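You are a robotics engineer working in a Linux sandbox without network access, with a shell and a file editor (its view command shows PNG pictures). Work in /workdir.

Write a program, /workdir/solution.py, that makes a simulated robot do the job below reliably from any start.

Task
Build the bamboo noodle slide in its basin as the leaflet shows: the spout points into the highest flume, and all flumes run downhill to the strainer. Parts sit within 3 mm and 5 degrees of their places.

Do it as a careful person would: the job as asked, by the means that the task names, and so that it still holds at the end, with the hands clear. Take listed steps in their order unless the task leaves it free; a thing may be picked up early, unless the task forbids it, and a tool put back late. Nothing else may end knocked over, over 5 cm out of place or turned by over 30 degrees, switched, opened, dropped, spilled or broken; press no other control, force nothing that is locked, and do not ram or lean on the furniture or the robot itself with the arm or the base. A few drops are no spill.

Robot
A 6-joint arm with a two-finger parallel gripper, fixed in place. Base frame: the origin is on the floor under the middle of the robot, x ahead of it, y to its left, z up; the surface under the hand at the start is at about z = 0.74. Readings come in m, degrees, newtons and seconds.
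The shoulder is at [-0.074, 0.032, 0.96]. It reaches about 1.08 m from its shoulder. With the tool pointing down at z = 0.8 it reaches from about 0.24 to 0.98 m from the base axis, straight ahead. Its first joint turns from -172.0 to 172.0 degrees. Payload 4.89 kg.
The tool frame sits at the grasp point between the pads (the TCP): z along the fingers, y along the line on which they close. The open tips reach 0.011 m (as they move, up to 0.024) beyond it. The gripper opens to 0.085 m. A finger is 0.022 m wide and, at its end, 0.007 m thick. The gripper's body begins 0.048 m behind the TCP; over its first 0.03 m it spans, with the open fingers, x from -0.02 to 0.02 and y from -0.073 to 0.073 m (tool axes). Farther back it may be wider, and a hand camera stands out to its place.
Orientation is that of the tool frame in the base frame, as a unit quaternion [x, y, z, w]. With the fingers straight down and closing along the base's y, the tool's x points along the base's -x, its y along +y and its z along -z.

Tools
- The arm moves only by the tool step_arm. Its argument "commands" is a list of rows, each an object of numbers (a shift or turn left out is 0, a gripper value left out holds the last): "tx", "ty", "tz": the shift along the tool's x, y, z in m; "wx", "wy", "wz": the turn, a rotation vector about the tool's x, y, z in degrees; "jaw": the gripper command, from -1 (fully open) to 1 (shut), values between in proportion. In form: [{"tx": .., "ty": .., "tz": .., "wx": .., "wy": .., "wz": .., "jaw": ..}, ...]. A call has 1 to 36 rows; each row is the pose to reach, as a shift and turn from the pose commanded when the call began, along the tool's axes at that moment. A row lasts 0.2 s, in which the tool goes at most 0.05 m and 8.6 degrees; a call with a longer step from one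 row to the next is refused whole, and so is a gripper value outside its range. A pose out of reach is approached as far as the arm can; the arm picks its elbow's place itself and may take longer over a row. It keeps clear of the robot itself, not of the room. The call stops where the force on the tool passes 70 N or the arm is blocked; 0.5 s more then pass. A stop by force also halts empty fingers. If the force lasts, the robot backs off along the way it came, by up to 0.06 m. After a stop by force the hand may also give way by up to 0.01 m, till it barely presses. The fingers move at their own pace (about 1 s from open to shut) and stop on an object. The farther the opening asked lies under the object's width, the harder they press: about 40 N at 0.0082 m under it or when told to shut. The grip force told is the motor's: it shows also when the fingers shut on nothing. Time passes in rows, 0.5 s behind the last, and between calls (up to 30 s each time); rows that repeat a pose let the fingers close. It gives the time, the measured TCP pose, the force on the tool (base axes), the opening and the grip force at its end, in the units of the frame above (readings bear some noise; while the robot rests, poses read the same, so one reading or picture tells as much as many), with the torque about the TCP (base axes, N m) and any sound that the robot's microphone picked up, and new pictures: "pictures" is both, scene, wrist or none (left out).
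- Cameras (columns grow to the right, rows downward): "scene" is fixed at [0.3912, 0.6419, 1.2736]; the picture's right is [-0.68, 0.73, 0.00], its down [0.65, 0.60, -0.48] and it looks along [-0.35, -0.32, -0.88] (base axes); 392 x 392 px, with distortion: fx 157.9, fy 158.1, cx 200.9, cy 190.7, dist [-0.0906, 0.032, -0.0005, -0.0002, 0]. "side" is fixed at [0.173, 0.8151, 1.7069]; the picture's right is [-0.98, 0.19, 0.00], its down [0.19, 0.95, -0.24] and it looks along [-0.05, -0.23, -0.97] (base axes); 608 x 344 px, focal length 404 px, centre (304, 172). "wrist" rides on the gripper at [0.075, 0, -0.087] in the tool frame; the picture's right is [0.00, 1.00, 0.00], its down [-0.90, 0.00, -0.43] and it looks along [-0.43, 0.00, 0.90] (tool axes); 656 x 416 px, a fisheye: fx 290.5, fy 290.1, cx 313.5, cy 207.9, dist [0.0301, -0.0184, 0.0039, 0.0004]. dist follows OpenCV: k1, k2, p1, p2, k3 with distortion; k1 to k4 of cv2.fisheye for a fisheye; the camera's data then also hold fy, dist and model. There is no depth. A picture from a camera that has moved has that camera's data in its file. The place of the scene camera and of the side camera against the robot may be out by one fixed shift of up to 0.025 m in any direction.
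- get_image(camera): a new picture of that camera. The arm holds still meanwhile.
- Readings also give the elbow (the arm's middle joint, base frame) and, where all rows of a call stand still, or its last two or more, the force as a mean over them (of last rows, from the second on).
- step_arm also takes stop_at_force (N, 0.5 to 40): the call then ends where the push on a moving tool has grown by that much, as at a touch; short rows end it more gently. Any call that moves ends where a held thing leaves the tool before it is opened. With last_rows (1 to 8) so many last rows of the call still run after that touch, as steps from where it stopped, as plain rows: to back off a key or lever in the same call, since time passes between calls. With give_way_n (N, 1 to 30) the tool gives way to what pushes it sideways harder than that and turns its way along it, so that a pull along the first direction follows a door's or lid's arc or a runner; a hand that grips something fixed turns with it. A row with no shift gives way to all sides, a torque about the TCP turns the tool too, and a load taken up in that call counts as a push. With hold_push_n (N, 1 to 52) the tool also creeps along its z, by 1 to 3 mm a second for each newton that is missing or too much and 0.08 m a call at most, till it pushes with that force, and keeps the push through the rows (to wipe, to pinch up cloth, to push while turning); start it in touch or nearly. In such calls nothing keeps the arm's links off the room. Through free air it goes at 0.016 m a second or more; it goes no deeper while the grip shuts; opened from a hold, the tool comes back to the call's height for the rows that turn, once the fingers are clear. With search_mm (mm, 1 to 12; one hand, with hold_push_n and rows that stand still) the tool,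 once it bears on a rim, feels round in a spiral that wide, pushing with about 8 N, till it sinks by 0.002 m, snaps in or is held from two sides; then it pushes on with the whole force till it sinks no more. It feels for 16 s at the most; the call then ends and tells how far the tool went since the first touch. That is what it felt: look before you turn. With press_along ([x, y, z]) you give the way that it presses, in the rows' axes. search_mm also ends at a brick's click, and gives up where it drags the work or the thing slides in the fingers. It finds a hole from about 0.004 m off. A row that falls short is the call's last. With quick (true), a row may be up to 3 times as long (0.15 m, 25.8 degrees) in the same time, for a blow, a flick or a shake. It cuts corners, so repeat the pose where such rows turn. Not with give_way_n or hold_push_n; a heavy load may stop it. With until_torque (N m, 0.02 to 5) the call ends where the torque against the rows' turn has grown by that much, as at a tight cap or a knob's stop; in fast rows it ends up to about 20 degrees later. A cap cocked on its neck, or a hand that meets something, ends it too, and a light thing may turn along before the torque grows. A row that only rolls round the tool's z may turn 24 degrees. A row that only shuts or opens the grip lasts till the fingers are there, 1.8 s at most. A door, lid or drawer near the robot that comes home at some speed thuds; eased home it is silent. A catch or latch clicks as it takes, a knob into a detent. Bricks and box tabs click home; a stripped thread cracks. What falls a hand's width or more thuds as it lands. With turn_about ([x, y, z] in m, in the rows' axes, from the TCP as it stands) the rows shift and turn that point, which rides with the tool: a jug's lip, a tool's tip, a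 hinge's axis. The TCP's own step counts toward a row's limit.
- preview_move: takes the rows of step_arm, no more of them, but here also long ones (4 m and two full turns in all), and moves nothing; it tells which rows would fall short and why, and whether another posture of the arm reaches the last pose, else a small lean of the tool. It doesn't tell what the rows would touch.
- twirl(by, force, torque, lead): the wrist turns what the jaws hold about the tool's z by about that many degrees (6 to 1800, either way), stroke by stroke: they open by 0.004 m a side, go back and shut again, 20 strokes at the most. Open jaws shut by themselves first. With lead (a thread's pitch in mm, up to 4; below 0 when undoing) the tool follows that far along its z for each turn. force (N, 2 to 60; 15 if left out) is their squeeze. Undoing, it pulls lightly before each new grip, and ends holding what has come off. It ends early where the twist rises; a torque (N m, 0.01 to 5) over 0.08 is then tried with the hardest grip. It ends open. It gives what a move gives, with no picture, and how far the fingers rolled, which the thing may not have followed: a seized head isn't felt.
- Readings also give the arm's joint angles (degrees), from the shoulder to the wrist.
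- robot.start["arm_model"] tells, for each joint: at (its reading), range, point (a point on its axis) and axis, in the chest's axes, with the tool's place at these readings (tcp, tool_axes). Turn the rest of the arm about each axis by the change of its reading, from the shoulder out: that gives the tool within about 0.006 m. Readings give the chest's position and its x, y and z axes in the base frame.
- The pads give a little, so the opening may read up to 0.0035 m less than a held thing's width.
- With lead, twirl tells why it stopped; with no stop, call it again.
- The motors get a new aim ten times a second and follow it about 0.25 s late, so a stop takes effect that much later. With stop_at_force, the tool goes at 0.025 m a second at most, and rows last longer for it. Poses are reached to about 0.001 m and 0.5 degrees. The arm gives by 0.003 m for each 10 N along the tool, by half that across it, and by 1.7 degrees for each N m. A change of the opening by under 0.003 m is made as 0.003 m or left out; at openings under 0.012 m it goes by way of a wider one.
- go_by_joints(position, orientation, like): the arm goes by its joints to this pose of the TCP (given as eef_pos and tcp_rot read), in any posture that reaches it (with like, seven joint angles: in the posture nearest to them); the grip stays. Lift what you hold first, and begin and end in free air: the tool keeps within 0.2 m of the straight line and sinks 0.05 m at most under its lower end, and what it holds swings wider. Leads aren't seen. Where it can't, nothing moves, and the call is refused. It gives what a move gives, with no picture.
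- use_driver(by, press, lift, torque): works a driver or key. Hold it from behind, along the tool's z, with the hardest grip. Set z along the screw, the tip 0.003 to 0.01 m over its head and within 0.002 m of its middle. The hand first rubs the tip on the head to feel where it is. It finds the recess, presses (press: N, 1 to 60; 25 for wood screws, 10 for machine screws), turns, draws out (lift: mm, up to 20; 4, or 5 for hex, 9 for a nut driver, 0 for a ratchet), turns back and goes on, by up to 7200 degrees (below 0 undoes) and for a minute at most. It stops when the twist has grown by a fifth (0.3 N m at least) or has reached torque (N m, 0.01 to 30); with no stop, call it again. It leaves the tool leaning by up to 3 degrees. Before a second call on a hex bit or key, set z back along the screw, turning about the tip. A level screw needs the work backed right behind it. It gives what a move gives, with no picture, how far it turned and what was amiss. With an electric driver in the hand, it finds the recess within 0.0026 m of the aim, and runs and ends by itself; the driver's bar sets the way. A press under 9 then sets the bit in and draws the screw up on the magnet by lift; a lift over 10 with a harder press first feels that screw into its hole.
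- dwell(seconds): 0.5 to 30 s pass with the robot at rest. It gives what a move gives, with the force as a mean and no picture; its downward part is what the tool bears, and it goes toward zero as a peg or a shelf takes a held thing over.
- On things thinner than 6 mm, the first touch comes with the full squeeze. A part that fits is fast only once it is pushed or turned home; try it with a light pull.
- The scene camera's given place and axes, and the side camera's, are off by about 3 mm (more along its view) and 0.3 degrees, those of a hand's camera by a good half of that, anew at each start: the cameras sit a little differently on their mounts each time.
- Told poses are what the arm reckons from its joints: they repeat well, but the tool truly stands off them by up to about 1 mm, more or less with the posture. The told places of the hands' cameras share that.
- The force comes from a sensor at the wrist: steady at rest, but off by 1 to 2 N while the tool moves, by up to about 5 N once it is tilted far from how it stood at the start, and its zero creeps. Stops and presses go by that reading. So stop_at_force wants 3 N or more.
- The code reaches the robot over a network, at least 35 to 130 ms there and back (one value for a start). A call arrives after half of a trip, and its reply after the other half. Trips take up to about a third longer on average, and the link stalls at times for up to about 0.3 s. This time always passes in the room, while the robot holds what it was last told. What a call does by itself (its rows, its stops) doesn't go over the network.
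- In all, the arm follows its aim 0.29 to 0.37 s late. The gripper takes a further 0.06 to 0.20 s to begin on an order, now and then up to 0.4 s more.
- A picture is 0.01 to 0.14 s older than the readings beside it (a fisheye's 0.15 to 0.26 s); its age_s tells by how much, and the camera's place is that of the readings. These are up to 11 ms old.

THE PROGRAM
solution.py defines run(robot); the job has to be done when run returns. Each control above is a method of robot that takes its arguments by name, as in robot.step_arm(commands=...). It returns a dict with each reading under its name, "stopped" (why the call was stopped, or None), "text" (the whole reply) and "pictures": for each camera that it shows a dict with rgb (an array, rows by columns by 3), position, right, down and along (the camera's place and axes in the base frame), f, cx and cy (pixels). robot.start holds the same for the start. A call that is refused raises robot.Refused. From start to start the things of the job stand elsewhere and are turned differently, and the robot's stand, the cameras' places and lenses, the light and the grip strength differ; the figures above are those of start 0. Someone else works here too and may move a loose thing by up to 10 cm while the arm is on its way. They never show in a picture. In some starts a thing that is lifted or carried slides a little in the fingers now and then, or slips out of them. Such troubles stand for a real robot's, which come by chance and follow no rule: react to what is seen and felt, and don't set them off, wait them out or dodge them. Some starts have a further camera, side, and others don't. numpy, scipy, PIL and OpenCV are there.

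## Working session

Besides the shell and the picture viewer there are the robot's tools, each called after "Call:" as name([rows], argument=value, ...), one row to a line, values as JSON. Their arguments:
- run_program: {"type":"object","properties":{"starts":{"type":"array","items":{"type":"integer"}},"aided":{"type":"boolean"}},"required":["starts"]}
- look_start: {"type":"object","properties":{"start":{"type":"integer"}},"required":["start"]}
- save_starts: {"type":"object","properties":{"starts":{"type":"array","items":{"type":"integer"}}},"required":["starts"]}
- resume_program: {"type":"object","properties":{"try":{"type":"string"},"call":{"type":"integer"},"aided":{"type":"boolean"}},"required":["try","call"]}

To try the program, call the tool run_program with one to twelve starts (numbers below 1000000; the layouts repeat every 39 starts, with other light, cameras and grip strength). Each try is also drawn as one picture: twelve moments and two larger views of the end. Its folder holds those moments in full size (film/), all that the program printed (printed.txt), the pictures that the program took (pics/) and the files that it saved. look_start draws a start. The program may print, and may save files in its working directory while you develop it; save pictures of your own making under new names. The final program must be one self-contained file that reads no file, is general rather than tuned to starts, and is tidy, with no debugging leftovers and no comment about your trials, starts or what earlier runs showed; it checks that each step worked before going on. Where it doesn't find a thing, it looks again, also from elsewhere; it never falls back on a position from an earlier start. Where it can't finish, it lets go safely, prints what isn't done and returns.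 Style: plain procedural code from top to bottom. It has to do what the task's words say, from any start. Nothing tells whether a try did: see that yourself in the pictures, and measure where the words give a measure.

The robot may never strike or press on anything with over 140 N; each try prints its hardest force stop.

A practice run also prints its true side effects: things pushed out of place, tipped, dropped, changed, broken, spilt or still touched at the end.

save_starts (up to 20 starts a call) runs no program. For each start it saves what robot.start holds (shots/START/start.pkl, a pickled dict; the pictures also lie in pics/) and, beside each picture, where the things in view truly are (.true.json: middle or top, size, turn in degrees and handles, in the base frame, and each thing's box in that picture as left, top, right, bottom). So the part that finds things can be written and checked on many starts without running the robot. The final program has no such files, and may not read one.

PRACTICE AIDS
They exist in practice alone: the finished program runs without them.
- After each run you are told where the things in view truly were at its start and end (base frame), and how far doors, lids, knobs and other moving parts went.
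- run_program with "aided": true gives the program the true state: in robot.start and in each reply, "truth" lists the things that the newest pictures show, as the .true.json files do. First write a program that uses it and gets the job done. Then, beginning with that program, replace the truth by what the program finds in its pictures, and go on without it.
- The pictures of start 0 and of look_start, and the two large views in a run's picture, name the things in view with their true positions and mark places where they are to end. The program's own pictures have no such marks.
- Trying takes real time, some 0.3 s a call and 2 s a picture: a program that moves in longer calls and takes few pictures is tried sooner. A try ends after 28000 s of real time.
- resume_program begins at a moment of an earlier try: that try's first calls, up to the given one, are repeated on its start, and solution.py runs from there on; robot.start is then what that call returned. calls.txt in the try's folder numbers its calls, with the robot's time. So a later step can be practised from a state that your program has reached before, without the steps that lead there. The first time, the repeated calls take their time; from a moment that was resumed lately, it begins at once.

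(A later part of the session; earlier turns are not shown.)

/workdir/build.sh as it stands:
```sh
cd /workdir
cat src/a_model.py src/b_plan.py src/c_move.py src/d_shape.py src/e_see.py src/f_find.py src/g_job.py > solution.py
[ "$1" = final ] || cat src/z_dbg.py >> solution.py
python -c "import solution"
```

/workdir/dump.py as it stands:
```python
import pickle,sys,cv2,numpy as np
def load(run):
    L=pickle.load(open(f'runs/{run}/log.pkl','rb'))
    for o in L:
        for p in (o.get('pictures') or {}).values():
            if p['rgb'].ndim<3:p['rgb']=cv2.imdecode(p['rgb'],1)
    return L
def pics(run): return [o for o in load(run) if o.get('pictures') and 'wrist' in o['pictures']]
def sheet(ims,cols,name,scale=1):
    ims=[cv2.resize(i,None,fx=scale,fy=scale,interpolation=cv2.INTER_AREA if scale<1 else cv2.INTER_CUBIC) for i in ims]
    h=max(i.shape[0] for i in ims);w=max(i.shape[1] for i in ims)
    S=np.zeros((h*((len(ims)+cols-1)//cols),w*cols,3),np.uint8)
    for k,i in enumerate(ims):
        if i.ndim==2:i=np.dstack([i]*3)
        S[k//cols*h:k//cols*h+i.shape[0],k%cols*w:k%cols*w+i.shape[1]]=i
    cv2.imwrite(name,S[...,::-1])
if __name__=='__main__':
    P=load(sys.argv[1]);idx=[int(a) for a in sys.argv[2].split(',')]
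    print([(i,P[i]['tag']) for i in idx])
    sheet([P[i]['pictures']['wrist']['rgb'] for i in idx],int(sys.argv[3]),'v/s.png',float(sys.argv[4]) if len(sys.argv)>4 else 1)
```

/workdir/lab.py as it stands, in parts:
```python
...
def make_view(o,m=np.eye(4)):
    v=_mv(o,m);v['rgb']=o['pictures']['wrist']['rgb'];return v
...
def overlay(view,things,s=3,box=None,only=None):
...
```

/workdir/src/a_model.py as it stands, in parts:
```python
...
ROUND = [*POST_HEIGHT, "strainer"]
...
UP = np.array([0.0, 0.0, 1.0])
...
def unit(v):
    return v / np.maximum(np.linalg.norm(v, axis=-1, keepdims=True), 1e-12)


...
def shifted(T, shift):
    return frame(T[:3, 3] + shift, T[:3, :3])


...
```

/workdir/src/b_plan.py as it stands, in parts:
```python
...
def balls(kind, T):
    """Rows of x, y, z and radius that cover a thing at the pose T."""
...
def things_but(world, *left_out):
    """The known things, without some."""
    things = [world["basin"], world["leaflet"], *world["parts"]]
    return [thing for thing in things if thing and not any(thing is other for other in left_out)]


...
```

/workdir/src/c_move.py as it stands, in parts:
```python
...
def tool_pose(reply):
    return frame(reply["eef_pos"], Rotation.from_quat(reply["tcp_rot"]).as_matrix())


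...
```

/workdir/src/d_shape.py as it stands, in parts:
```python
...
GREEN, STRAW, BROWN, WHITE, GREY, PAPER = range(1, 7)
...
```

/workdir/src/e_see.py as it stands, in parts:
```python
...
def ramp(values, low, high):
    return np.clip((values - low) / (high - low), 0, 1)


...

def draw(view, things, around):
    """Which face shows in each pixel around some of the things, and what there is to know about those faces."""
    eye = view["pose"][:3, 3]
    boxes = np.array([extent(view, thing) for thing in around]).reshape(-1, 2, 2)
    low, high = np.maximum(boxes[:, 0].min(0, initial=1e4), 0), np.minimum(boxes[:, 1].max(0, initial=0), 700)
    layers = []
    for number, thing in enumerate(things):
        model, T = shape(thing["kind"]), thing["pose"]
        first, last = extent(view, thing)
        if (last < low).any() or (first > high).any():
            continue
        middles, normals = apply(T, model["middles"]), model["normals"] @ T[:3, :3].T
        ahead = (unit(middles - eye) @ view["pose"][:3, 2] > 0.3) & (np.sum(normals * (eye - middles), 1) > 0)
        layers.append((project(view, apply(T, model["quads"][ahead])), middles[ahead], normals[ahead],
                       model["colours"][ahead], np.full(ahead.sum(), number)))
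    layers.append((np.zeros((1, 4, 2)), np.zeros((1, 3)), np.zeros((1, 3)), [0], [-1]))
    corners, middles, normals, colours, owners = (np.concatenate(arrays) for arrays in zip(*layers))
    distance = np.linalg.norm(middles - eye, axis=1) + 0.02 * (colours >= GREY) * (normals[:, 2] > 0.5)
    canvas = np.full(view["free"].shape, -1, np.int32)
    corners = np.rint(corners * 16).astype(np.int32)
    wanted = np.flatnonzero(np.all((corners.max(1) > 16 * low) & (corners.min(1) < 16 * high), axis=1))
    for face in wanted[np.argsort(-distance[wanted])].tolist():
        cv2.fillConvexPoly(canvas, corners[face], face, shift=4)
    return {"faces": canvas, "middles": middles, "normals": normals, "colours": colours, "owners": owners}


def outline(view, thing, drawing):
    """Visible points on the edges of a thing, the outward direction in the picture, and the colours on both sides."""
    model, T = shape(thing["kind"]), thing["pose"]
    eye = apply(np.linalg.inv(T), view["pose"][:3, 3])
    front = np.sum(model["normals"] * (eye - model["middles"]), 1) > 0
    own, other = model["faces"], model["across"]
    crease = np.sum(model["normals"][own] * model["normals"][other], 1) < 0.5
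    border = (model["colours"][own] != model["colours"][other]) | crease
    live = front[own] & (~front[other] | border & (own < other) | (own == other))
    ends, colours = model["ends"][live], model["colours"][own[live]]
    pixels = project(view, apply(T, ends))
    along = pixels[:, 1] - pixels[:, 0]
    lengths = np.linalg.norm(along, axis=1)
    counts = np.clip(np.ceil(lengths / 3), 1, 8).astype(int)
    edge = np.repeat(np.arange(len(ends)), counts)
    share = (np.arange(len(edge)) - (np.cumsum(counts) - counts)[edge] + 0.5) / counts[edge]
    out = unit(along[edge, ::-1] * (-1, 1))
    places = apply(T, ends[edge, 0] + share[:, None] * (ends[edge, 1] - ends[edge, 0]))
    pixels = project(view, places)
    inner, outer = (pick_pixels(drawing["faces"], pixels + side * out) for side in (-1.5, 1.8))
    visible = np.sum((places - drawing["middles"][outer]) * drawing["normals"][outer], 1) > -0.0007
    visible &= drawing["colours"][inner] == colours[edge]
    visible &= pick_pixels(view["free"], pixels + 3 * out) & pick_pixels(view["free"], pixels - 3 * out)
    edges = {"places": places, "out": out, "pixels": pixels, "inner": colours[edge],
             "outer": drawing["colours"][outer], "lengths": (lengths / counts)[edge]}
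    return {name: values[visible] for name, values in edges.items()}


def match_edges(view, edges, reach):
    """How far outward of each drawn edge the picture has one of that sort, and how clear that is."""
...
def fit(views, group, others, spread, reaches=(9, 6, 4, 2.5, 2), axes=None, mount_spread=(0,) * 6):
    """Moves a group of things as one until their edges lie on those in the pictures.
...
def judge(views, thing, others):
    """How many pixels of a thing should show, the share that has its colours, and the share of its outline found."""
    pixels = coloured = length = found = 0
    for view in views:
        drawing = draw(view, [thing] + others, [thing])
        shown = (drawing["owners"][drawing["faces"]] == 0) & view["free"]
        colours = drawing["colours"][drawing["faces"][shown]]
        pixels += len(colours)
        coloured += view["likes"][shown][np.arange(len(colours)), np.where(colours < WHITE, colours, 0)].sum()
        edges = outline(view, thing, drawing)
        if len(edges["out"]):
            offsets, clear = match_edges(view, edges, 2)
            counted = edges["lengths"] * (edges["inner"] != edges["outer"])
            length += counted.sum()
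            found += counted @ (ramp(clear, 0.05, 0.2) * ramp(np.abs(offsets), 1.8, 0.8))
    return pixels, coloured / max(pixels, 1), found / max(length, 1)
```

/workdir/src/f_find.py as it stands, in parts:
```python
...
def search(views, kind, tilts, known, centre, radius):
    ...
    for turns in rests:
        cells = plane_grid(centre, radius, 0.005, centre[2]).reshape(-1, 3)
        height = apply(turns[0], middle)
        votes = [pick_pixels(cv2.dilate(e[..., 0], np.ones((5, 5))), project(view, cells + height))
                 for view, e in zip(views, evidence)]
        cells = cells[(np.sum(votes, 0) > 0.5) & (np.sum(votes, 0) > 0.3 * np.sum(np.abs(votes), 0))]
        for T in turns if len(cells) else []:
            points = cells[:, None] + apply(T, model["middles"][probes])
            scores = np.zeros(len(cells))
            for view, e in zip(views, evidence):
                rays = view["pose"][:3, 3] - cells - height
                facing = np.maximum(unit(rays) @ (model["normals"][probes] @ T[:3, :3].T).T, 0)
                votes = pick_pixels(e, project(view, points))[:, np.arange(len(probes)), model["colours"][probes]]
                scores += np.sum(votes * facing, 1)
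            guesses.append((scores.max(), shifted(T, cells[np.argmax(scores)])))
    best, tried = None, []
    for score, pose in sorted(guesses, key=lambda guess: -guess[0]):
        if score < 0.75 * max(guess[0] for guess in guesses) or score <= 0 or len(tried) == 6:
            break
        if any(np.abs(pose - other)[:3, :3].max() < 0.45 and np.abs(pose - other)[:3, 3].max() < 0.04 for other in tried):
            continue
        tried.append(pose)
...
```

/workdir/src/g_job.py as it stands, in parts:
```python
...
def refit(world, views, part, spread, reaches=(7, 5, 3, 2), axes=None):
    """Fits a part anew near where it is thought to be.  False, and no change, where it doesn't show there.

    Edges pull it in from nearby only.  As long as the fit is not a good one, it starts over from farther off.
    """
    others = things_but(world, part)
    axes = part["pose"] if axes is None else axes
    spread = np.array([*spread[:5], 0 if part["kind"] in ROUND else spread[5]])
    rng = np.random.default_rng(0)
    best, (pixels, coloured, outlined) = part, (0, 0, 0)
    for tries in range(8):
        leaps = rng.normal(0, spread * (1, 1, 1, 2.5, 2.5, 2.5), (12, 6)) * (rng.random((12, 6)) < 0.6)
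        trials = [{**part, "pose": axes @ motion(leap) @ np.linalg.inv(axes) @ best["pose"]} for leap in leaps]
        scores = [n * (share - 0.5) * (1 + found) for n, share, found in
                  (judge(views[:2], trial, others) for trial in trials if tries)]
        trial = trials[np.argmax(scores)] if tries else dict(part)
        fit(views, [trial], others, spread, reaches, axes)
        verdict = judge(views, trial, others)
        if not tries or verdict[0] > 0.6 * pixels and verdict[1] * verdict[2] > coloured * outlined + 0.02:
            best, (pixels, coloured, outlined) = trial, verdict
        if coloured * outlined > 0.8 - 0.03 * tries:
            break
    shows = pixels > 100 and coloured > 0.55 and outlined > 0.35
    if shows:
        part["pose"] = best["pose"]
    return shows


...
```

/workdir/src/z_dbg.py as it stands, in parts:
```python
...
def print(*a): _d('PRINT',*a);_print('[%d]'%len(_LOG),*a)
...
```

View /workdir/v/s.png

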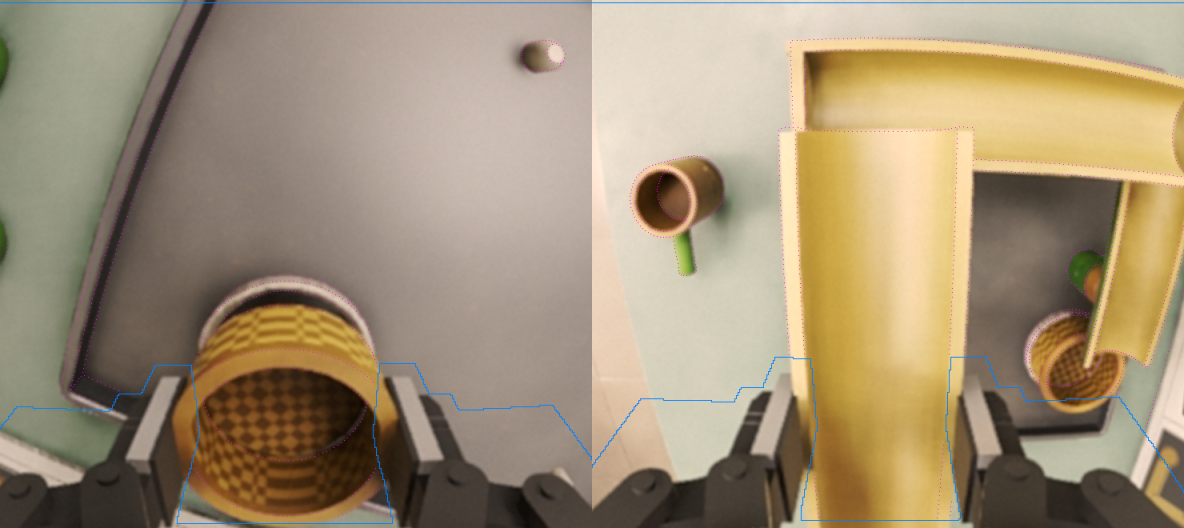

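```bash
cd /workdir && sed -i 's/counted = edges\["lengths"\] \* (edges\["inner"\] != edges\["outer"\])/counted = edges["lengths"] * np.where(edges["inner"] != edges["outer"], 1, 0.5 * (edges["inner"] < WHITE))/' src/e_see.py && OMP_NUM_THREADS=1 python t_slide.py 010_start14
```

```text
49 strain 0.1s [-0.1 -0.1 -0. ] (0.99 0.81) [  2.6   0.3 -11.1] (0.99 0.64) . . . . [  2.6   0.2 -10.9] (0.99 0.64) [-3.   2.   7.4] (0.99 0.61) [  2.8   0.1 -11.1] (0.99 0.64)
68 short  0.6s [ 0.  -0.3 -0. ] (0.88 0.74) . . . . . . . .
88 short  0.8s [-0.1 -0.1 -0. ] (0.76 0.64) . . . . . . . .
108 flume 0.1s [-0.1 -0.7  0.2] (0.96 0.85) . . . . . . . .
114 flume 0.5s [-0.2 -0.4 -0.2] (0.96 0.79) . . . . . . . .
134 medium 0.0s [-0.1 -0.3  0. ] (0.95 0.85) . . . . . . . .
154 medium 0.6s [-0.2  0.1 -0. ] (0.83 0.72) . . . . . . . .
172 flume 0.1s [-0.  -0.1 -0. ] (0.97 0.92) . . . . . . . .
192 tall p 0.6s [-0.   0.1 -0. ] (0.84 0.83) . . . . . . . .
210 tall p 0.2s [-0.   0.1 -0. ] (0.86 0.90) . . . . . . . .
230 flume 0.5s [0.1 0.1 0. ] (0.95 0.78) . . . . . [-1.7  4.4  7.8] (0.96 0.61) . [-0.6  1.8  2. ] (0.95 0.74)
250 riser 0.5s [-0.1 -0.  -0. ] (0.86 0.87) . . . . . . . .
272 spout  0.4s [-0.6 -0.1 16.7] (0.97 0.93) . . . . . [ 0.4 -0.  -0.5] (0.97 0.85) [-1.4  0.5  3. ] (0.96 0.66) [ 0.7 -0.  -1.1] (0.97 0.73) . .
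```

```bash
cd /workdir && sed -i 's/for tries in range(8):/for tries in range(20):/; s/(12, 6)) \* (rng.random((12, 6)) < 0.6)/(4, 6)) * (rng.random((4, 6)) < 0.6)/; s/> 0.8 - 0.03 \* tries/> 0.8 - 0.01 * tries/' src/g_job.py && OMP_NUM_THREADS=1 python t_slide.py 010_start14 | grep -v '\. \. \. \. \. \. \. \.$'; sh build.sh
```

```text
49 strain 0.1s [-0.1 -0.1 -0. ] (0.99 0.81) . . . . . [  2.6   0.2 -10.9] (0.99 0.64) . [  2.8   0.1 -11.1] (0.99 0.64)
108 flume 0.1s [-0.1 -0.7  0.2] (0.96 0.85) . . . . . . [ 0.5  0.8 -0.6] (0.96 0.83) .
114 flume 0.7s [-0.2 -0.4 -0.2] (0.96 0.79) . . . . [-0.2 -0.2  0.2] (0.96 0.77) . [ 2.3  3.1 -2.7] (0.96 0.77) .
230 flume 0.8s [0.1 0.1 0. ] (0.95 0.78) . . . . . [-1.8  5.   8.4] (0.96 0.62) . [-1.8  4.8  8.2] (0.96 0.62)
272 spout  0.2s [ 0.3 -0.2 16.3] (0.97 0.92) . . . . [-0.1  0.2  0.5] (0.97 0.85) . [-0.3  0.1  0.6] (0.97 0.88) [ 0.4 -0.1 -0.6] (0.97 0.76) [-0.3 -0.   0.4] (0.97 0.92) .
```

Call:
run_program(starts=[2,5,27,29,4,20,10,15], aided=true)

```text
start 2: the program ran to its end; ended at 586 s after 199 calls; force stops 0; side effects: none; picture: runs/011_start2/film.png
truly, at the start (base frame, m): somen slide basin middle [0.495, 0.325, 0.75], turned -135.0 degrees; short bamboo post middle [0.262, 0.313, 0.759], turned -44.0 degrees; short bamboo post middle [0.307, 0.199, 0.759], turned -49.0 degrees; bamboo flume middle [0.385, 0.468, 0.765], turned -134.0 degrees; medium bamboo post middle [0.451, 0.137, 0.78], turned 33.0 degrees; medium bamboo post middle [0.438, 0.052, 0.78], turned 3.0 degrees; bamboo flume middle [0.633, 0.448, 0.765], turned -55.0 degrees; tall bamboo post middle [0.351, 0.221, 0.801], turned -151.0 degrees; tall bamboo post middle [0.283, 0.263, 0.801], turned -117.0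 degrees; bamboo flume middle [0.7, 0.516, 0.765], turned -38.0 degrees; bamboo riser middle [0.39, 0.146, 0.829], turned -162.0 degrees; spout cup middle [0.537, 0.544, 0.763], turned -92.0 degrees; noodle strainer middle [0.582, 0.658, 0.757], turned -110.0 degrees
truly, at the end (base frame, m): somen slide basin middle [0.495, 0.325, 0.751], turned -135.0 degrees; short bamboo post middle [0.391, 0.318, 0.767], turned -61.0 degrees; short bamboo post middle [0.307, 0.199, 0.759], turned -49.0 degrees; bamboo flume middle [0.385, 0.468, 0.765], turned -134.0 degrees; medium bamboo post middle [0.451, 0.137, 0.78], turned 33.0 degrees; medium bamboo post middle [0.438, 0.052, 0.78], turned 3.0 degrees; bamboo flume middle [0.633, 0.448, 0.765], turned -55.0 degrees; tall bamboo post middle [0.556, 0.656, 0.801], turned -127.0 degrees; tall bamboo post middle [0.283, 0.263, 0.801], turned -117.0 degrees; bamboo flume middle [0.7, 0.516, 0.765], turned -38.0 degrees; bamboo riser middle [0.39, 0.146, 0.829], turned -162.0 degrees; spout cup middle [0.537, 0.544, 0.763], turned -92.0 degrees; noodle strainer middle [0.494, 0.411, 0.765], turned -121.0 degrees; slide leaflet middle [0.714, 0.173, 0.873], turned -134.0 degrees
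[63] aside tall post
[85] Setback: the short post is not where it was.
[99] Setback: the short post is not where it was.
[113] Setback: the short post is not where it was.
[127] Setback: the short post is not where it was.
[141] Setback: the short post is not where it was.
[155] Setback: the short post is not where it was.
[169] Setback: the short post is not where it was.
[183] Setback: the short post is not where it was.
[197] Setback: the short post is not where it was.
[200] Not done: step 3, the short post.
[200] Not done: step 4, the flume.
[200] Not done: step 5, the medium post.
[200] Not done: step 6, the medium post.
[200] Not done: step 7, the flume.
[200] Not done: step 8, the tall post.
[200] Not done: step 9, the tall post.
[200] Not done: step 10, the flume.
[200] Not done: step 11, the riser.
[200] Not done: step 12, the spout cup.

start 5: the program ran to its end; ended at 508 s after 181 calls; force stops 0; side effects: none; picture: runs/011_start5/film.png
truly, at the start (base frame, m): somen slide basin middle [0.185, 0.575, 0.75], turned 92.0 degrees; short bamboo post middle [0.016, 0.35, 0.759], turned -43.0 degrees; short bamboo post middle [0.072, 0.401, 0.759], turned -50.0 degrees; bamboo flume middle [0.021, 0.576, 0.765], turned -92.0 degrees; medium bamboo post middle [-0.008, 0.415, 0.78], turned -152.0 degrees; medium bamboo post middle [-0.04, 0.58, 0.78], turned 136.0 degrees; bamboo flume middle [0.198, 0.743, 0.765], turned 1.0 degrees; tall bamboo post middle [0.258, 0.405, 0.801], turned -67.0 degrees; tall bamboo post middle [0.133, 0.353, 0.801], turned -129.0 degrees; bamboo flume middle [0.212, 0.818, 0.765], turned -8.0 degrees; bamboo riser middle [0.291, 0.332, 0.829], turned -61.0 degrees; spout cup middle [0.012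, 0.76, 0.763], turned 12.0 degrees; noodle strainer middle [0.038, 0.848, 0.757], turned -74.0 degrees; slide leaflet middle [0.422, 0.584, 0.873], turned -89.0 degrees
truly, at the end (base frame, m): somen slide basin middle [0.185, 0.575, 0.751], turned 92.0 degrees; short bamboo post middle [0.251, 0.655, 0.767], turned -56.0 degrees; short bamboo post middle [0.072, 0.401, 0.759], turned -50.0 degrees; bamboo flume middle [0.021, 0.576, 0.765], turned -92.0 degrees; medium bamboo post middle [-0.008, 0.415, 0.78], turned -152.0 degrees; medium bamboo post middle [-0.04, 0.58, 0.78], turned 136.0 degrees; bamboo flume middle [0.198, 0.743, 0.765], turned 1.0 degrees; tall bamboo post middle [0.258, 0.405, 0.801], turned -67.0 degrees; tall bamboo post middle [0.133, 0.353, 0.801], turned -129.0 degrees; bamboo flume middle [0.212, 0.818, 0.765], turned -8.0 degrees; bamboo riser middle [0.291, 0.332, 0.829], turned -61.0 degrees; spout cup middle [0.012, 0.76, 0.763], turned 12.0 degrees; noodle strainer middle [0.248, 0.518, 0.765], turned -103.0 degrees; slide leaflet middle [0.422, 0.584, 0.873], turned -89.0 degrees
[67] Setback: the short post is not where it was.
[81] Setback: the short post is not where it was.
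[95] Setback: the short post is not where it was.
[109] Setback: the short post is not where it was.
[123] Setback: the short post is not where it was.
[137] Setback: the short post is not where it was.
[151] Setback: the short post is not where it was.
[165] Setback: the short post is not where it was.
[179] Setback: the short post is not where it was.
[182] Not done: step 3, the short post.
[182] Not done: step 4, the flume.
[182] Not done: step 5, the medium post.
[182] Not done: step 6, the medium post.
[182] Not done: step 7, the flume.
[182] Not done: step 8, the tall post.
[182] Not done: step 9, the tall post.
[182] Not done: step 10, the flume.
[182] Not done: step 11, the riser.
[182] Not done: step 12, the spout cup.

start 27: the program ran to its end; ended at 560 s after 193 calls; force stops 0; side effects: none; picture: runs/011_start27/film.png
truly, at the start (base frame, m): somen slide basin middle [0.182, 0.652, 0.75], turned -91.0 degrees; short bamboo post middle [0.245, 0.411, 0.759], turned -126.0 degrees; short bamboo post middle [0.003, 0.417, 0.759], turned -38.0 degrees; bamboo flume middle [0.002, 0.626, 0.765], turned 73.0 degrees; medium bamboo post middle [0.153, 0.378, 0.78], turned 152.0 degrees; medium bamboo post middle [0.288, 0.472, 0.78], turned 21.0 degrees; bamboo flume middle [0.153, 0.851, 0.765], turned -6.0 degrees; tall bamboo post middle [0.172, 0.484, 0.801], turned -86.0 degrees; tall bamboo post middle [0.053, 0.386, 0.801], turned -100.0 degrees; bamboo flume middle [0.221, 0.937, 0.765], turned -5.0 degrees; bamboo riser middle [0.333, 0.406, 0.829], turned -77.0 degrees; spout cup middle [0.006, 0.788, 0.763], turned -154.0 degrees; noodle strainer middle [0.003, 0.877, 0.757], turned -92.0 degrees
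truly, at the end (base frame, m): somen slide basin middle [0.182, 0.652, 0.751], turned -91.0 degrees; short bamboo post middle [0.113, 0.575, 0.767], turned -96.0 degrees; short bamboo post middle [0.003, 0.417, 0.759], turned -38.0 degrees; bamboo flume middle [0.002, 0.626, 0.765], turned 73.0 degrees; medium bamboo post middle [0.153, 0.378, 0.78], turned 152.0 degrees; medium bamboo post middle [0.288, 0.472, 0.78], turned 21.0 degrees; bamboo flume middle [0.153, 0.851, 0.765], turned -6.0 degrees; tall bamboo post middle [0.172, 0.484, 0.801], turned -86.0 degrees; tall bamboo post middle [0.053, 0.386, 0.801], turned -100.0 degrees; bamboo flume middle [0.221, 0.937, 0.765], turned -5.0 degrees; bamboo riser middle [0.333, 0.406, 0.829], turned -77.0 degrees; spout cup middle [0.006, 0.788, 0.763], turned -154.0 degrees; noodle strainer middle [0.121, 0.713, 0.765], turned -106.0 degrees; slide leaflet middle [0.426, 0.663, 0.873], turned -90.0 degrees
[62] Setback: the short post did not stay where it was put.
[93] Setback: the short post is not where it was.
[107] Setback: the short post is not where it was.
[121] Setback: the short post is not where it was.
[135] Setback: the short post is not where it was.
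[149] Setback: the short post is not where it was.
[163] Setback: the short post is not where it was.
[177] Setback: the short post is not where it was.
[191] Setback: the short post is not where it was.
[194] Not done: step 3, the short post.
[194] Not done: step 4, the flume.
[194] Not done: step 5, the medium post.
[194] Not done: step 6, the medium post.
[194] Not done: step 7, the flume.
[194] Not done: step 8, the tall post.
[194] Not done: step 9, the tall post.
[194] Not done: step 10, the flume.
[194] Not done: step 11, the riser.
[194] Not done: step 12, the spout cup.

start 29: the program ran to its end; ended at 492 s after 160 calls; force stops 0; side effects: none; picture: runs/011_start29/film.png
truly, at the start (base frame, m): somen slide basin middle [0.484, 0.319, 0.75], turned -139.0 degrees; short bamboo post middle [0.268, 0.248, 0.759], turned -73.0 degrees; short bamboo post middle [0.216, 0.146, 0.759], turned 174.0 degrees; bamboo flume middle [0.364, 0.421, 0.765], turned -133.0 degrees; medium bamboo post middle [0.376, 0.124, 0.78], turned -175.0 degrees; medium bamboo post middle [0.251, 0.305, 0.78], turned 122.0 degrees; bamboo flume middle [0.597, 0.459, 0.765], turned -43.0 degrees; tall bamboo post middle [0.339, 0.161, 0.801], turned -169.0 degrees; tall bamboo post middle [0.223, 0.213, 0.801], turned -101.0 degrees; bamboo flume middle [0.661, 0.505, 0.765], turned -45.0 degrees; bamboo riser middle [0.332, 0.07, 0.829], turned -133.0 degrees; spout cup middle [0.458, 0.531, 0.763], turned -147.0 degrees; noodle strainer middle [0.523, 0.598, 0.757], turned -143.0 degrees
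truly, at the end (base frame, m): somen slide basin middle [0.484, 0.319, 0.751], turned -139.0 degrees; short bamboo post middle [0.268, 0.248, 0.759], turned -73.0 degrees; short bamboo post middle [0.216, 0.146, 0.759], turned 174.0 degrees; bamboo flume middle [0.364, 0.421, 0.765], turned -133.0 degrees; medium bamboo post middle [0.376, 0.124, 0.78], turned -175.0 degrees; medium bamboo post middle [0.251, 0.305, 0.78], turned 122.0 degrees; bamboo flume middle [0.597, 0.459, 0.765], turned -43.0 degrees; tall bamboo post middle [0.339, 0.161, 0.801], turned -169.0 degrees; tall bamboo post middle [0.223, 0.213, 0.801], turned -101.0 degrees; bamboo flume middle [0.661, 0.505, 0.765], turned -45.0 degrees; bamboo riser middle [0.332, 0.07, 0.829], turned -133.0 degrees; spout cup middle [0.458, 0.531, 0.763], turned -147.0 degrees; noodle strainer middle [0.488, 0.405, 0.765], turned -159.0 degrees; slide leaflet middle [0.62, 0.115, 0.873], turned -133.0 degrees
[46] Setback: the short post is not where it was.
[60] Setback: the short post is not where it was.
[74] Setback: the short post is not where it was.
[88] Setback: the short post is not where it was.
[102] Setback: the short post is not where it was.
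[116] Setback: the short post is not where it was.
[130] Setback: the short post is not where it was.
[144] Setback: the short post is not where it was.
[158] Setback: the short post is not where it was.
[161] Not done: step 2, the short post.
[161] Not done: step 3, the short post.
[161] Not done: step 4, the flume.
[161] Not done: step 5, the medium post.
[161] Not done: step 6, the medium post.
[161] Not done: step 7, the flume.
[161] Not done: step 8, the tall post.
[161] Not done: step 9, the tall post.
[161] Not done: step 10, the flume.
[161] Not done: step 11, the riser.
[161] Not done: step 12, the spout cup.

start 4: the program ran to its end; ended at 456 s after 180 calls; force stops 0; side effects: none; picture: runs/011_start4/film.png
truly, at the start (base frame, m): somen slide basin middle [0.199, 0.569, 0.75], turned -87.0 degrees; short bamboo post middle [-0.022, 0.346, 0.759], turned 128.0 degrees; short bamboo post middle [0.233, 0.385, 0.759], turned -91.0 degrees; bamboo flume middle [-0.009, 0.56, 0.765], turned -86.0 degrees; medium bamboo post middle [0.276, 0.324, 0.78], turned 10.0 degrees; medium bamboo post middle [0.093, 0.4, 0.78], turned -172.0 degrees; bamboo flume middle [0.208, 0.748, 0.765], turned -2.0 degrees; tall bamboo post middle [0.124, 0.337, 0.801], turned -111.0 degrees; tall bamboo post middle [0.17, 0.285, 0.801], turned -104.0 degrees; bamboo flume middle [0.204, 0.821, 0.765], turned 2.0 degrees; bamboo riser middle [0.228, 0.299, 0.829], turned -67.0 degrees; spout cup middle [0.006, 0.698, 0.763], turned -166.0 degrees; noodle strainer middle [0.04, 0.808, 0.757], turned 86.0 degrees; slide leaflet middle [0.425, 0.63, 0.873], turned -90.0 degrees
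truly, at the end (base frame, m): somen slide basin middle [0.199, 0.569, 0.751], turned -87.0 degrees; short bamboo post middle [-0.022, 0.346, 0.759], turned 128.0 degrees; short bamboo post middle [0.135, 0.488, 0.767], turned -72.0 degrees; bamboo flume middle [-0.009, 0.56, 0.765], turned -86.0 degrees; medium bamboo post middle [0.276, 0.324, 0.78], turned 10.0 degrees; medium bamboo post middle [0.093, 0.4, 0.78], turned -172.0 degrees; bamboo flume middle [0.208, 0.748, 0.765], turned -2.0 degrees; tall bamboo post middle [0.124, 0.337, 0.801], turned -111.0 degrees; tall bamboo post middle [0.17, 0.285, 0.801], turned -104.0 degrees; bamboo flume middle [0.204, 0.821, 0.765], turned 2.0 degrees; bamboo riser middle [0.228, 0.299, 0.829], turned -67.0 degrees; spout cup middle [0.006, 0.698, 0.763], turned -166.0 degrees; noodle strainer middle [0.134, 0.626, 0.765], turned 74.0 degrees; slide leaflet middle [0.425, 0.63, 0.873], turned -90.0 degrees
[66] Setback: the short post is not where it was.
[80] Setback: the short post is not where it was.
[94] Setback: the short post is not where it was.
[108] Setback: the short post is not where it was.
[122] Setback: the short post is not where it was.
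[136] Setback: the short post is not where it was.
[150] Setback: the short post is not where it was.
[164] Setback: the short post is not where it was.
[178] Setback: the short post is not where it was.
[181] Not done: step 3, the short post.
[181] Not done: step 4, the flume.
[181] Not done: step 5, the medium post.
[181] Not done: step 6, the medium post.
[181] Not done: step 7, the flume.
[181] Not done: step 8, the tall post.
[181] Not done: step 9, the tall post.
[181] Not done: step 10, the flume.
[181] Not done: step 11, the riser.
[181] Not done: step 12, the spout cup.

start 20: the program ran to its end; ended at 716 s after 300 calls; force stops 0; side effects: none; picture: runs/011_start20/film.png
truly, at the start (base frame, m): somen slide basin middle [0.23, 0.603, 0.75], turned -90.0 degrees; short bamboo post middle [0.403, 0.364, 0.759], turned -178.0 degrees; short bamboo post middle [0.044, 0.408, 0.759], turned 45.0 degrees; bamboo flume middle [0.048, 0.575, 0.765], turned -125.0 degrees; medium bamboo post middle [0.189, 0.41, 0.78], turned -179.0 degrees; medium bamboo post middle [0.055, 0.343, 0.78], turned -108.0 degrees; bamboo flume middle [0.265, 0.791, 0.765], turned -12.0 degrees; tall bamboo post middle [0.144, 0.409, 0.801], turned -105.0 degrees; tall bamboo post middle [0.297, 0.433, 0.801], turned -64.0 degrees; bamboo flume middle [0.167, 0.871, 0.765], turned -3.0 degrees; bamboo riser middle [0.276, 0.373, 0.829], turned -75.0 degrees; spout cup middle [0.065, 0.763, 0.763], turned -128.0 degrees; noodle strainer middle [0.042, 0.87, 0.757], turned 0.0 degrees; slide leaflet middle [0.469, 0.616, 0.873], turned -88.0 degrees
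truly, at the end (base frame, m): somen slide basin middle [0.23, 0.603, 0.75], turned -90.0 degrees; short bamboo post middle [0.162, 0.605, 0.767], turned -146.0 degrees; short bamboo post middle [0.162, 0.525, 0.767], turned 16.0 degrees; bamboo flume middle [0.243, 0.515, 0.843], turned 180.0 degrees; medium bamboo post middle [0.204, 0.515, 0.788], turned 166.0 degrees; medium bamboo post middle [0.284, 0.515, 0.788], turned -122.0 degrees; bamboo flume middle [0.162, 0.565, 0.801], turned 90.0 degrees; tall bamboo post middle [0.144, 0.409, 0.801], turned -105.0 degrees; tall bamboo post middle [0.292, 0.557, 0.809], turned -50.0 degrees; bamboo flume middle [0.167, 0.871, 0.765], turned -3.0 degrees; bamboo riser middle [0.276, 0.373, 0.829], turned -75.0 degrees; spout cup middle [0.065, 0.763, 0.763], turned -128.0 degrees; noodle strainer middle [0.167, 0.663, 0.765], turned -17.0 degrees; slide leaflet middle [0.469, 0.616, 0.873], turned -88.0 degrees
[80] Setback: the short post did not stay where it was put.
[94] Setback: the short post is not where it was.
[214] Setback: the tall post did not stay where it was put.
[228] Setback: the tall post is not where it was.
[242] Setback: the tall post is not where it was.
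[256] Setback: the tall post is not where it was.
[270] Setback: the tall post is not where it was.
[284] Setback: the tall post is not where it was.
[298] Setback: the tall post is not where it was.
[301] Not done: step 8, the tall post.
[301] Not done: step 9, the tall post.
[301] Not done: step 10, the flume.
[301] Not done: step 11, the riser.
[301] Not done: step 12, the spout cup.

start 10: the program ran to its end; ended at 729 s after 301 calls; force stops 0; side effects: none; picture: runs/011_start10/film.png
truly, at the start (base frame, m): somen slide basin middle [0.237, 0.595, 0.75], turned -92.0 degrees; short bamboo post middle [0.034, 0.436, 0.759], turned 170.0 degrees; short bamboo post middle [0.234, 0.336, 0.759], turned -117.0 degrees; bamboo flume middle [0.027, 0.619, 0.765], turned 80.0 degrees; medium bamboo post middle [0.182, 0.332, 0.78], turned 163.0 degrees; medium bamboo post middle [0.099, 0.331, 0.78], turned -73.0 degrees; bamboo flume middle [0.227, 0.785, 0.765], turned -6.0 degrees; tall bamboo post middle [0.193, 0.396, 0.801], turned -68.0 degrees; tall bamboo post middle [0.128, 0.426, 0.801], turned -100.0 degrees; bamboo flume middle [0.285, 0.857, 0.765], turned -1.0 degrees; bamboo riser middle [0.328, 0.399, 0.829], turned -116.0 degrees; spout cup middle [0.056, 0.757, 0.763], turned -75.0 degrees; noodle strainer middle [0.075, 0.858, 0.757], turned -177.0 degrees; slide leaflet middle [0.484, 0.625, 0.873], turned -90.0 degrees
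truly, at the end (base frame, m): somen slide basin middle [0.237, 0.595, 0.75], turned -92.0 degrees; short bamboo post middle [0.165, 0.52, 0.767], turned 152.0 degrees; short bamboo post middle [0.168, 0.6, 0.767], turned 150.0 degrees; bamboo flume middle [0.248, 0.507, 0.843], turned 178.0 degrees; medium bamboo post middle [0.287, 0.506, 0.788], turned 160.0 degrees; medium bamboo post middle [0.207, 0.509, 0.788], turned -90.0 degrees; bamboo flume middle [0.167, 0.56, 0.801], turned 88.0 degrees; tall bamboo post middle [0.193, 0.396, 0.801], turned -68.0 degrees; tall bamboo post middle [0.296, 0.547, 0.809], turned -117.0 degrees; bamboo flume middle [0.285, 0.857, 0.765], turned -1.0 degrees; bamboo riser middle [0.328, 0.399, 0.829], turned -116.0 degrees; spout cup middle [0.056, 0.757, 0.763], turned -75.0 degrees; noodle strainer middle [0.177, 0.658, 0.765], turned 169.0 degrees; slide leaflet middle [0.484, 0.625, 0.873], turned -90.0 degrees
[46] Setback: the strainer slipped out of the fingers.
[185] Setback: the tall post is not where it was.
[215] Setback: the tall post did not stay where it was put.
[229] Setback: the tall post is not where it was.
[243] Setback: the tall post is not where it was.
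[257] Setback: the tall post is not where it was.
[271] Setback: the tall post is not where it was.
[285] Setback: the tall post is not where it was.
[299] Setback: the tall post is not where it was.
[302] Not done: step 8, the tall post.
[302] Not done: step 9, the tall post.
[302] Not done: step 10, the flume.
[302] Not done: step 11, the riser.
[302] Not done: step 12, the spout cup.

start 15: the program ran to its end; ended at 504 s after 177 calls; force stops 0; side effects: none; picture: runs/011_start15/film.png
truly, at the start (base frame, m): somen slide basin middle [0.207, 0.643, 0.75], turned -91.0 degrees; short bamboo post middle [0.04, 0.524, 0.759], turned 41.0 degrees; short bamboo post middle [0.015, 0.395, 0.759], turned -105.0 degrees; bamboo flume middle [0.012, 0.646, 0.765], turned -89.0 degrees; medium bamboo post middle [-0.02, 0.51, 0.78], turned 30.0 degrees; medium bamboo post middle [0.068, 0.443, 0.78], turned 3.0 degrees; bamboo flume middle [0.182, 0.825, 0.765], turned 169.0 degrees; tall bamboo post middle [0.151, 0.449, 0.801], turned -104.0 degrees; tall bamboo post middle [0.162, 0.382, 0.801], turned -110.0 degrees; bamboo flume middle [0.202, 0.907, 0.765], turned 3.0 degrees; bamboo riser middle [0.276, 0.425, 0.829], turned -113.0 degrees; spout cup middle [0.046, 0.83, 0.763], turned -176.0 degrees; noodle strainer middle [0.0, 0.903, 0.757], turned 89.0 degrees; slide leaflet middle [0.429, 0.655, 0.873], turned -90.0 degrees
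truly, at the end (base frame, m): somen slide basin middle [0.207, 0.643, 0.751], turned -91.0 degrees; short bamboo post middle [0.137, 0.567, 0.767], turned 26.0 degrees; short bamboo post middle [0.015, 0.395, 0.759], turned -105.0 degrees; bamboo flume middle [0.012, 0.646, 0.765], turned -89.0 degrees; medium bamboo post middle [-0.02, 0.51, 0.78], turned 30.0 degrees; medium bamboo post middle [0.068, 0.443, 0.78], turned 3.0 degrees; bamboo flume middle [0.182, 0.825, 0.765], turned 169.0 degrees; tall bamboo post middle [0.151, 0.449, 0.801], turned -104.0 degrees; tall bamboo post middle [0.162, 0.382, 0.801], turned -110.0 degrees; bamboo flume middle [0.202, 0.907, 0.765], turned 3.0 degrees; bamboo riser middle [0.276, 0.425, 0.829], turned -113.0 degrees; spout cup middle [0.046, 0.83, 0.763], turned -176.0 degrees; noodle strainer middle [0.146, 0.704, 0.765], turned 71.0 degrees; slide leaflet middle [0.429, 0.655, 0.873], turned -90.0 degrees
[63] Setback: the short post is not where it was.
[77] Setback: the short post is not where it was.
[91] Setback: the short post is not where it was.
[105] Setback: the short post is not where it was.
[119] Setback: the short post is not where it was.
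[133] Setback: the short post is not where it was.
[147] Setback: the short post is not where it was.
[161] Setback: the short post is not where it was.
[175] Setback: the short post is not where it was.
[178] Not done: step 3, the short post.
[178] Not done: step 4, the flume.
[178] Not done: step 5, the medium post.
[178] Not done: step 6, the medium post.
[178] Not done: step 7, the flume.
[178] Not done: step 8, the tall post.
[178] Not done: step 9, the tall post.
[178] Not done: step 10, the flume.
[178] Not done: step 11, the riser.
[178] Not done: step 12, the spout cup.
```

```bash
cd /workdir && grep "refit.*False" runs/011_start*/dbg.txt | awk '{print $1,$3,$6,$7,$8}' | sort | uniq | awk '{k=$1 $2; if(c[k]++<1) print}' | cut -c10-; cat > ov2.py <<'E'
"""python ov2.py RUN:i,RUN:j cols scale [box]"""
from lab import *
ims=[];s=float(sys.argv[3])
for a in sys.argv[1].split(','):
    r,i=a.split(':');o=pickle.load(open(f'runs/{r}/log.pkl','rb'))[int(i)];p=o['pictures']['wrist'];p['rgb']=cv2.imdecode(p['rgb'],1);w=o['world'];v=make_view(o,w['mount'])
    if w['held']: w['held']['pose']=tool_pose(o)@w['in hand']
    box=list(map(int,sys.argv[4].split(','))) if len(sys.argv)>4 else None
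    ims.append(overlay(v,things_but(w),int(s+.99),box) if things_but(w) else v['rgb'])
    if '-l' in sys.argv:
        v['rgb']=np.dstack([v['likes'][...,2]*.5+v['likes'][...,3]*.5,v['likes'][...,1],v['likes'][...,0]]).clip(0,1)*255;ims.append(overlay(v,things_but(w),int(s+.99),box))
sheet(ims,int(sys.argv[2]),'v/s.png',s/int(s+.99))
E
python ov2.py 011_start2:84,011_start5:66,011_start27:61,011_start29:45,011_start4:65,011_start20:213,011_start20:227,011_start15:62 4 1.5 215,80,415,280 -l
```

```text
start10/dbg.txt: tall 2105 0.35 0.49
start15/dbg.txt: short 2209 0.31 0.47
start2/dbg.txt: short 2206 0.37 0.48
start20/dbg.txt: short 2185 0.51 0.70
start20/dbg.txt: tall 2018 0.35 0.49
start27/dbg.txt: short 1951 0.42 0.38
start29/dbg.txt: short 1895 0.49 0.51
start4/dbg.txt: short 2071 0.42 0.52
start5/dbg.txt: short 2254 0.31 0.42
```

View /workdir/v/s.png

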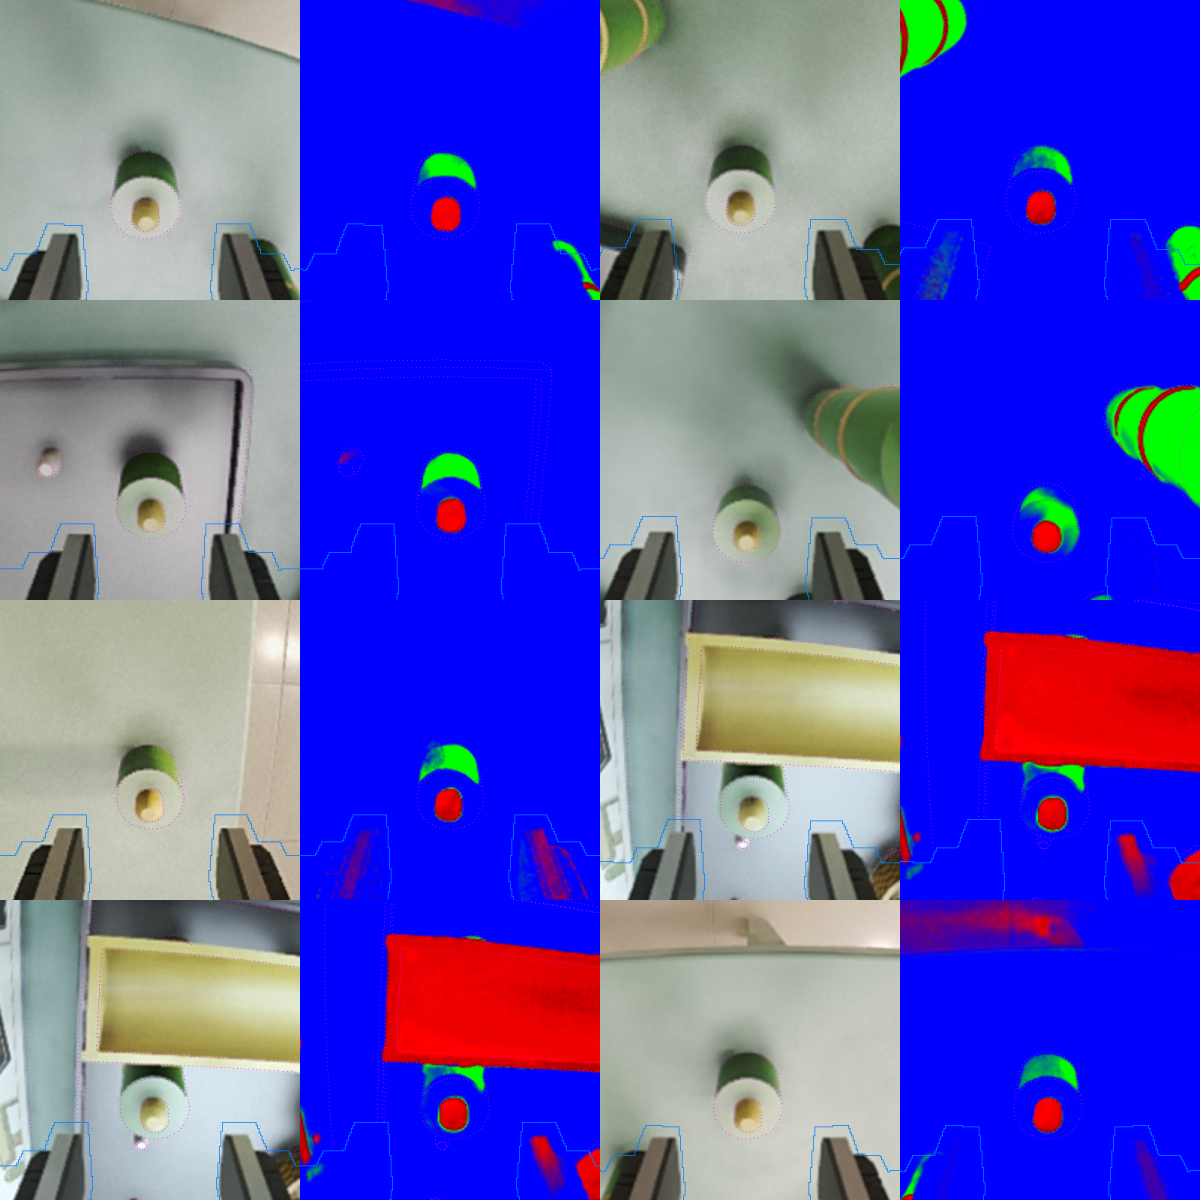

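```bash
cd /workdir && python - <<'E'
s=open('src/e_see.py').read()
def rep(a,b):
    global s
    assert a in s,a
    s=s.replace(a,b)
rep('''    return {"faces": canvas, "middles": middles, "normals": normals, "colours": colours, "owners": owners}''',
'''    return {"faces": canvas, "middles": middles, "normals": normals, "colours": colours, "owners": owners,
            "glossy": may_glare(colours, normals)}''')
rep('''def draw(''','''def may_glare(colours, normals):
    """The level top of a post can mirror a lamp and lose its colour."""
    return (colours == GREEN) & (normals[:, 2] > 0.95)


def draw(''')
rep('''"outer": drawing["colours"][outer], "lengths"''','''"outer": drawing["colours"][outer], "glossy": drawing["glossy"][inner], "lengths"''')
i=s.index('        shown = (drawing')
s=s[:i]+'''        shown = (drawing["owners"][drawing["faces"]] == 0) & view["free"]
        faces = drawing["faces"][shown]
        colours = drawing["colours"][faces]
        likes = view["likes"][shown][np.arange(len(faces)), np.where(colours < WHITE, colours, 0)]
        pixels += np.where(drawing["glossy"][faces], likes, 1).sum()
        coloured += likes.sum()
        edges = outline(view, thing, drawing)
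        if len(edges["out"]):
            offsets, clear = match_edges(view, edges, 2)
            hits = ramp(clear, 0.05, 0.2) * ramp(np.abs(offsets), 1.8, 0.8)
            counted = edges["lengths"] * np.where(edges["inner"] != edges["outer"], 1, 0.5 * (edges["inner"] < WHITE))
            length += counted @ np.where(edges["glossy"], np.maximum(hits, 0.3), 1)
            found += counted @ hits
    return pixels, coloured / max(pixels, 1), found / max(length, 1)
'''
open('src/e_see.py','w').write(s)
s=open('src/f_find.py').read()
rep('''            scores = np.zeros(len(cells))
''','''            normals, colours = model["normals"][probes] @ T[:3, :3].T, model["colours"][probes]
            scores = np.zeros(len(cells))
''')
rep('''np.maximum(unit(rays) @ (model["normals"][probes] @ T[:3, :3].T).T, 0)''','''np.maximum(unit(rays) @ normals.T, 0)''')
rep('''[:, np.arange(len(probes)), model["colours"][probes]]
                scores += np.sum(votes * facing, 1)''','''[:, np.arange(len(probes)), colours]
                scores += np.sum(np.maximum(votes, may_glare(colours, normals) - 1.0) * facing, 1)''')
open('src/f_find.py','w').write(s)
E
cat > t_rate.py <<'E'
from lab import *
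import copy,glob
rng=np.random.default_rng(0);R=[]
for run in sys.argv[2:]:
    seen=set()
    for i,o in enumerate(pickle.load(open(f'runs/{run}/log.pkl','rb'))):
        if o['tag'] not in('look<take<transfer','look<transfer'):continue
        key=(o['tag'],tuple(np.round(np.array(o['eef_pos'])*100)))
        if key in seen:continue
        seen.add(key);p=o['pictures']['wrist'];p['rgb']=cv2.imdecode(p['rgb'],1);w=o['world'];v=make_view(o,w['mount']);H=tool_pose(o)
        part=min(w['parts'],key=lambda t:np.linalg.norm(balls(t['kind'],t['pose'])[:,:3]-H[:3,3]+UP*.04,axis=1).min())
        oth=things_but(w,part);p0=part['pose'];t=dict(part);fit([v],[t],oth,(3,3,0,0,0,0 if t['kind'] in ROUND else 3),(5,3,2));j=judge([v],t,oth)
        N=[]
        for d in (.02,.035,.06):
            a=rng.uniform(0,6.3);t={**part,'pose':shifted(p0,d*np.array([np.cos(a),np.sin(a),0]))};fit([v],[t],oth,(10,10,0,0,0,0 if t['kind'] in ROUND else 10),(7,5,3,2))
            n=judge([v],t,oth)
            if np.linalg.norm((t['pose']-p0)[:3,3])>.004 and n[0]>100:N.append(n)
        R.append((run,i,part['kind'],j,N))
pickle.dump(R,open(sys.argv[1],'wb'))
E
export OMP_NUM_THREADS=1; python t_rate.py v/r1.pkl 011_start{2,5,27,29,20} & python t_rate.py v/r2.pkl 011_start{4,10,15} 010_start14; wait; python - <<'E'
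import pickle,numpy as np
R=pickle.load(open('v/r1.pkl','rb'))+pickle.load(open('v/r2.pkl','rb'))
print(len(R))
for r in sorted(R,key=lambda r:r[3][1]+r[3][2])[:10]:print(r[:3],np.round(r[3],2))
N=[(r[:3],n) for r in R for n in r[4]]
for r,n in sorted(N,key=lambda x:-x[1][1]-x[1][2])[:8]:print('neg',r,np.round(n,2))
E
```

```text
130
('011_start5', 27, 'strainer') [8.671e+03 9.000e-02 4.000e-02]
('011_start5', 66, 'short post') [1.10137e+03 6.20000e-01 6.40000e-01]
('011_start15', 104, 'short post') [1.11067e+03 6.50000e-01 6.80000e-01]
('011_start27', 92, 'short post') [1.16303e+03 7.30000e-01 6.30000e-01]
('011_start20', 241, 'tall post') [9.4107e+02 6.9000e-01 6.9000e-01]
('011_start20', 213, 'tall post') [9.4164e+02 7.1000e-01 6.7000e-01]
('011_start15', 62, 'short post') [1.09612e+03 6.70000e-01 7.20000e-01]
('011_start20', 227, 'tall post') [9.3545e+02 7.1000e-01 7.0000e-01]
('011_start2', 112, 'short post') [1.10727e+03 7.40000e-01 6.80000e-01]
('011_start2', 84, 'short post') [1.10389e+03 7.50000e-01 7.10000e-01]
neg ('011_start2', 32, 'strainer') [1.1385e+04 8.9000e-01 3.5000e-01]
neg ('010_start14', 101, 'flume') [1.1051e+04 9.6000e-01 2.6000e-01]
neg ('011_start20', 128, 'flume') [2.8259e+04 9.2000e-01 3.0000e-01]
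neg ('011_start29', 30, 'strainer') [1.0826e+04 8.8000e-01 2.9000e-01]
neg ('011_start4', 32, 'strainer') [1.02e+04 8.60e-01 3.00e-01]
neg ('010_start14', 43, 'strainer') [1.0901e+04 8.8000e-01 2.8000e-01]
neg ('011_start10', 42, 'strainer') [1.2032e+04 8.0000e-01 2.6000e-01]
neg ('011_start20', 30, 'strainer') [2.794e+03 9.000e-01 1.500e-01]
```

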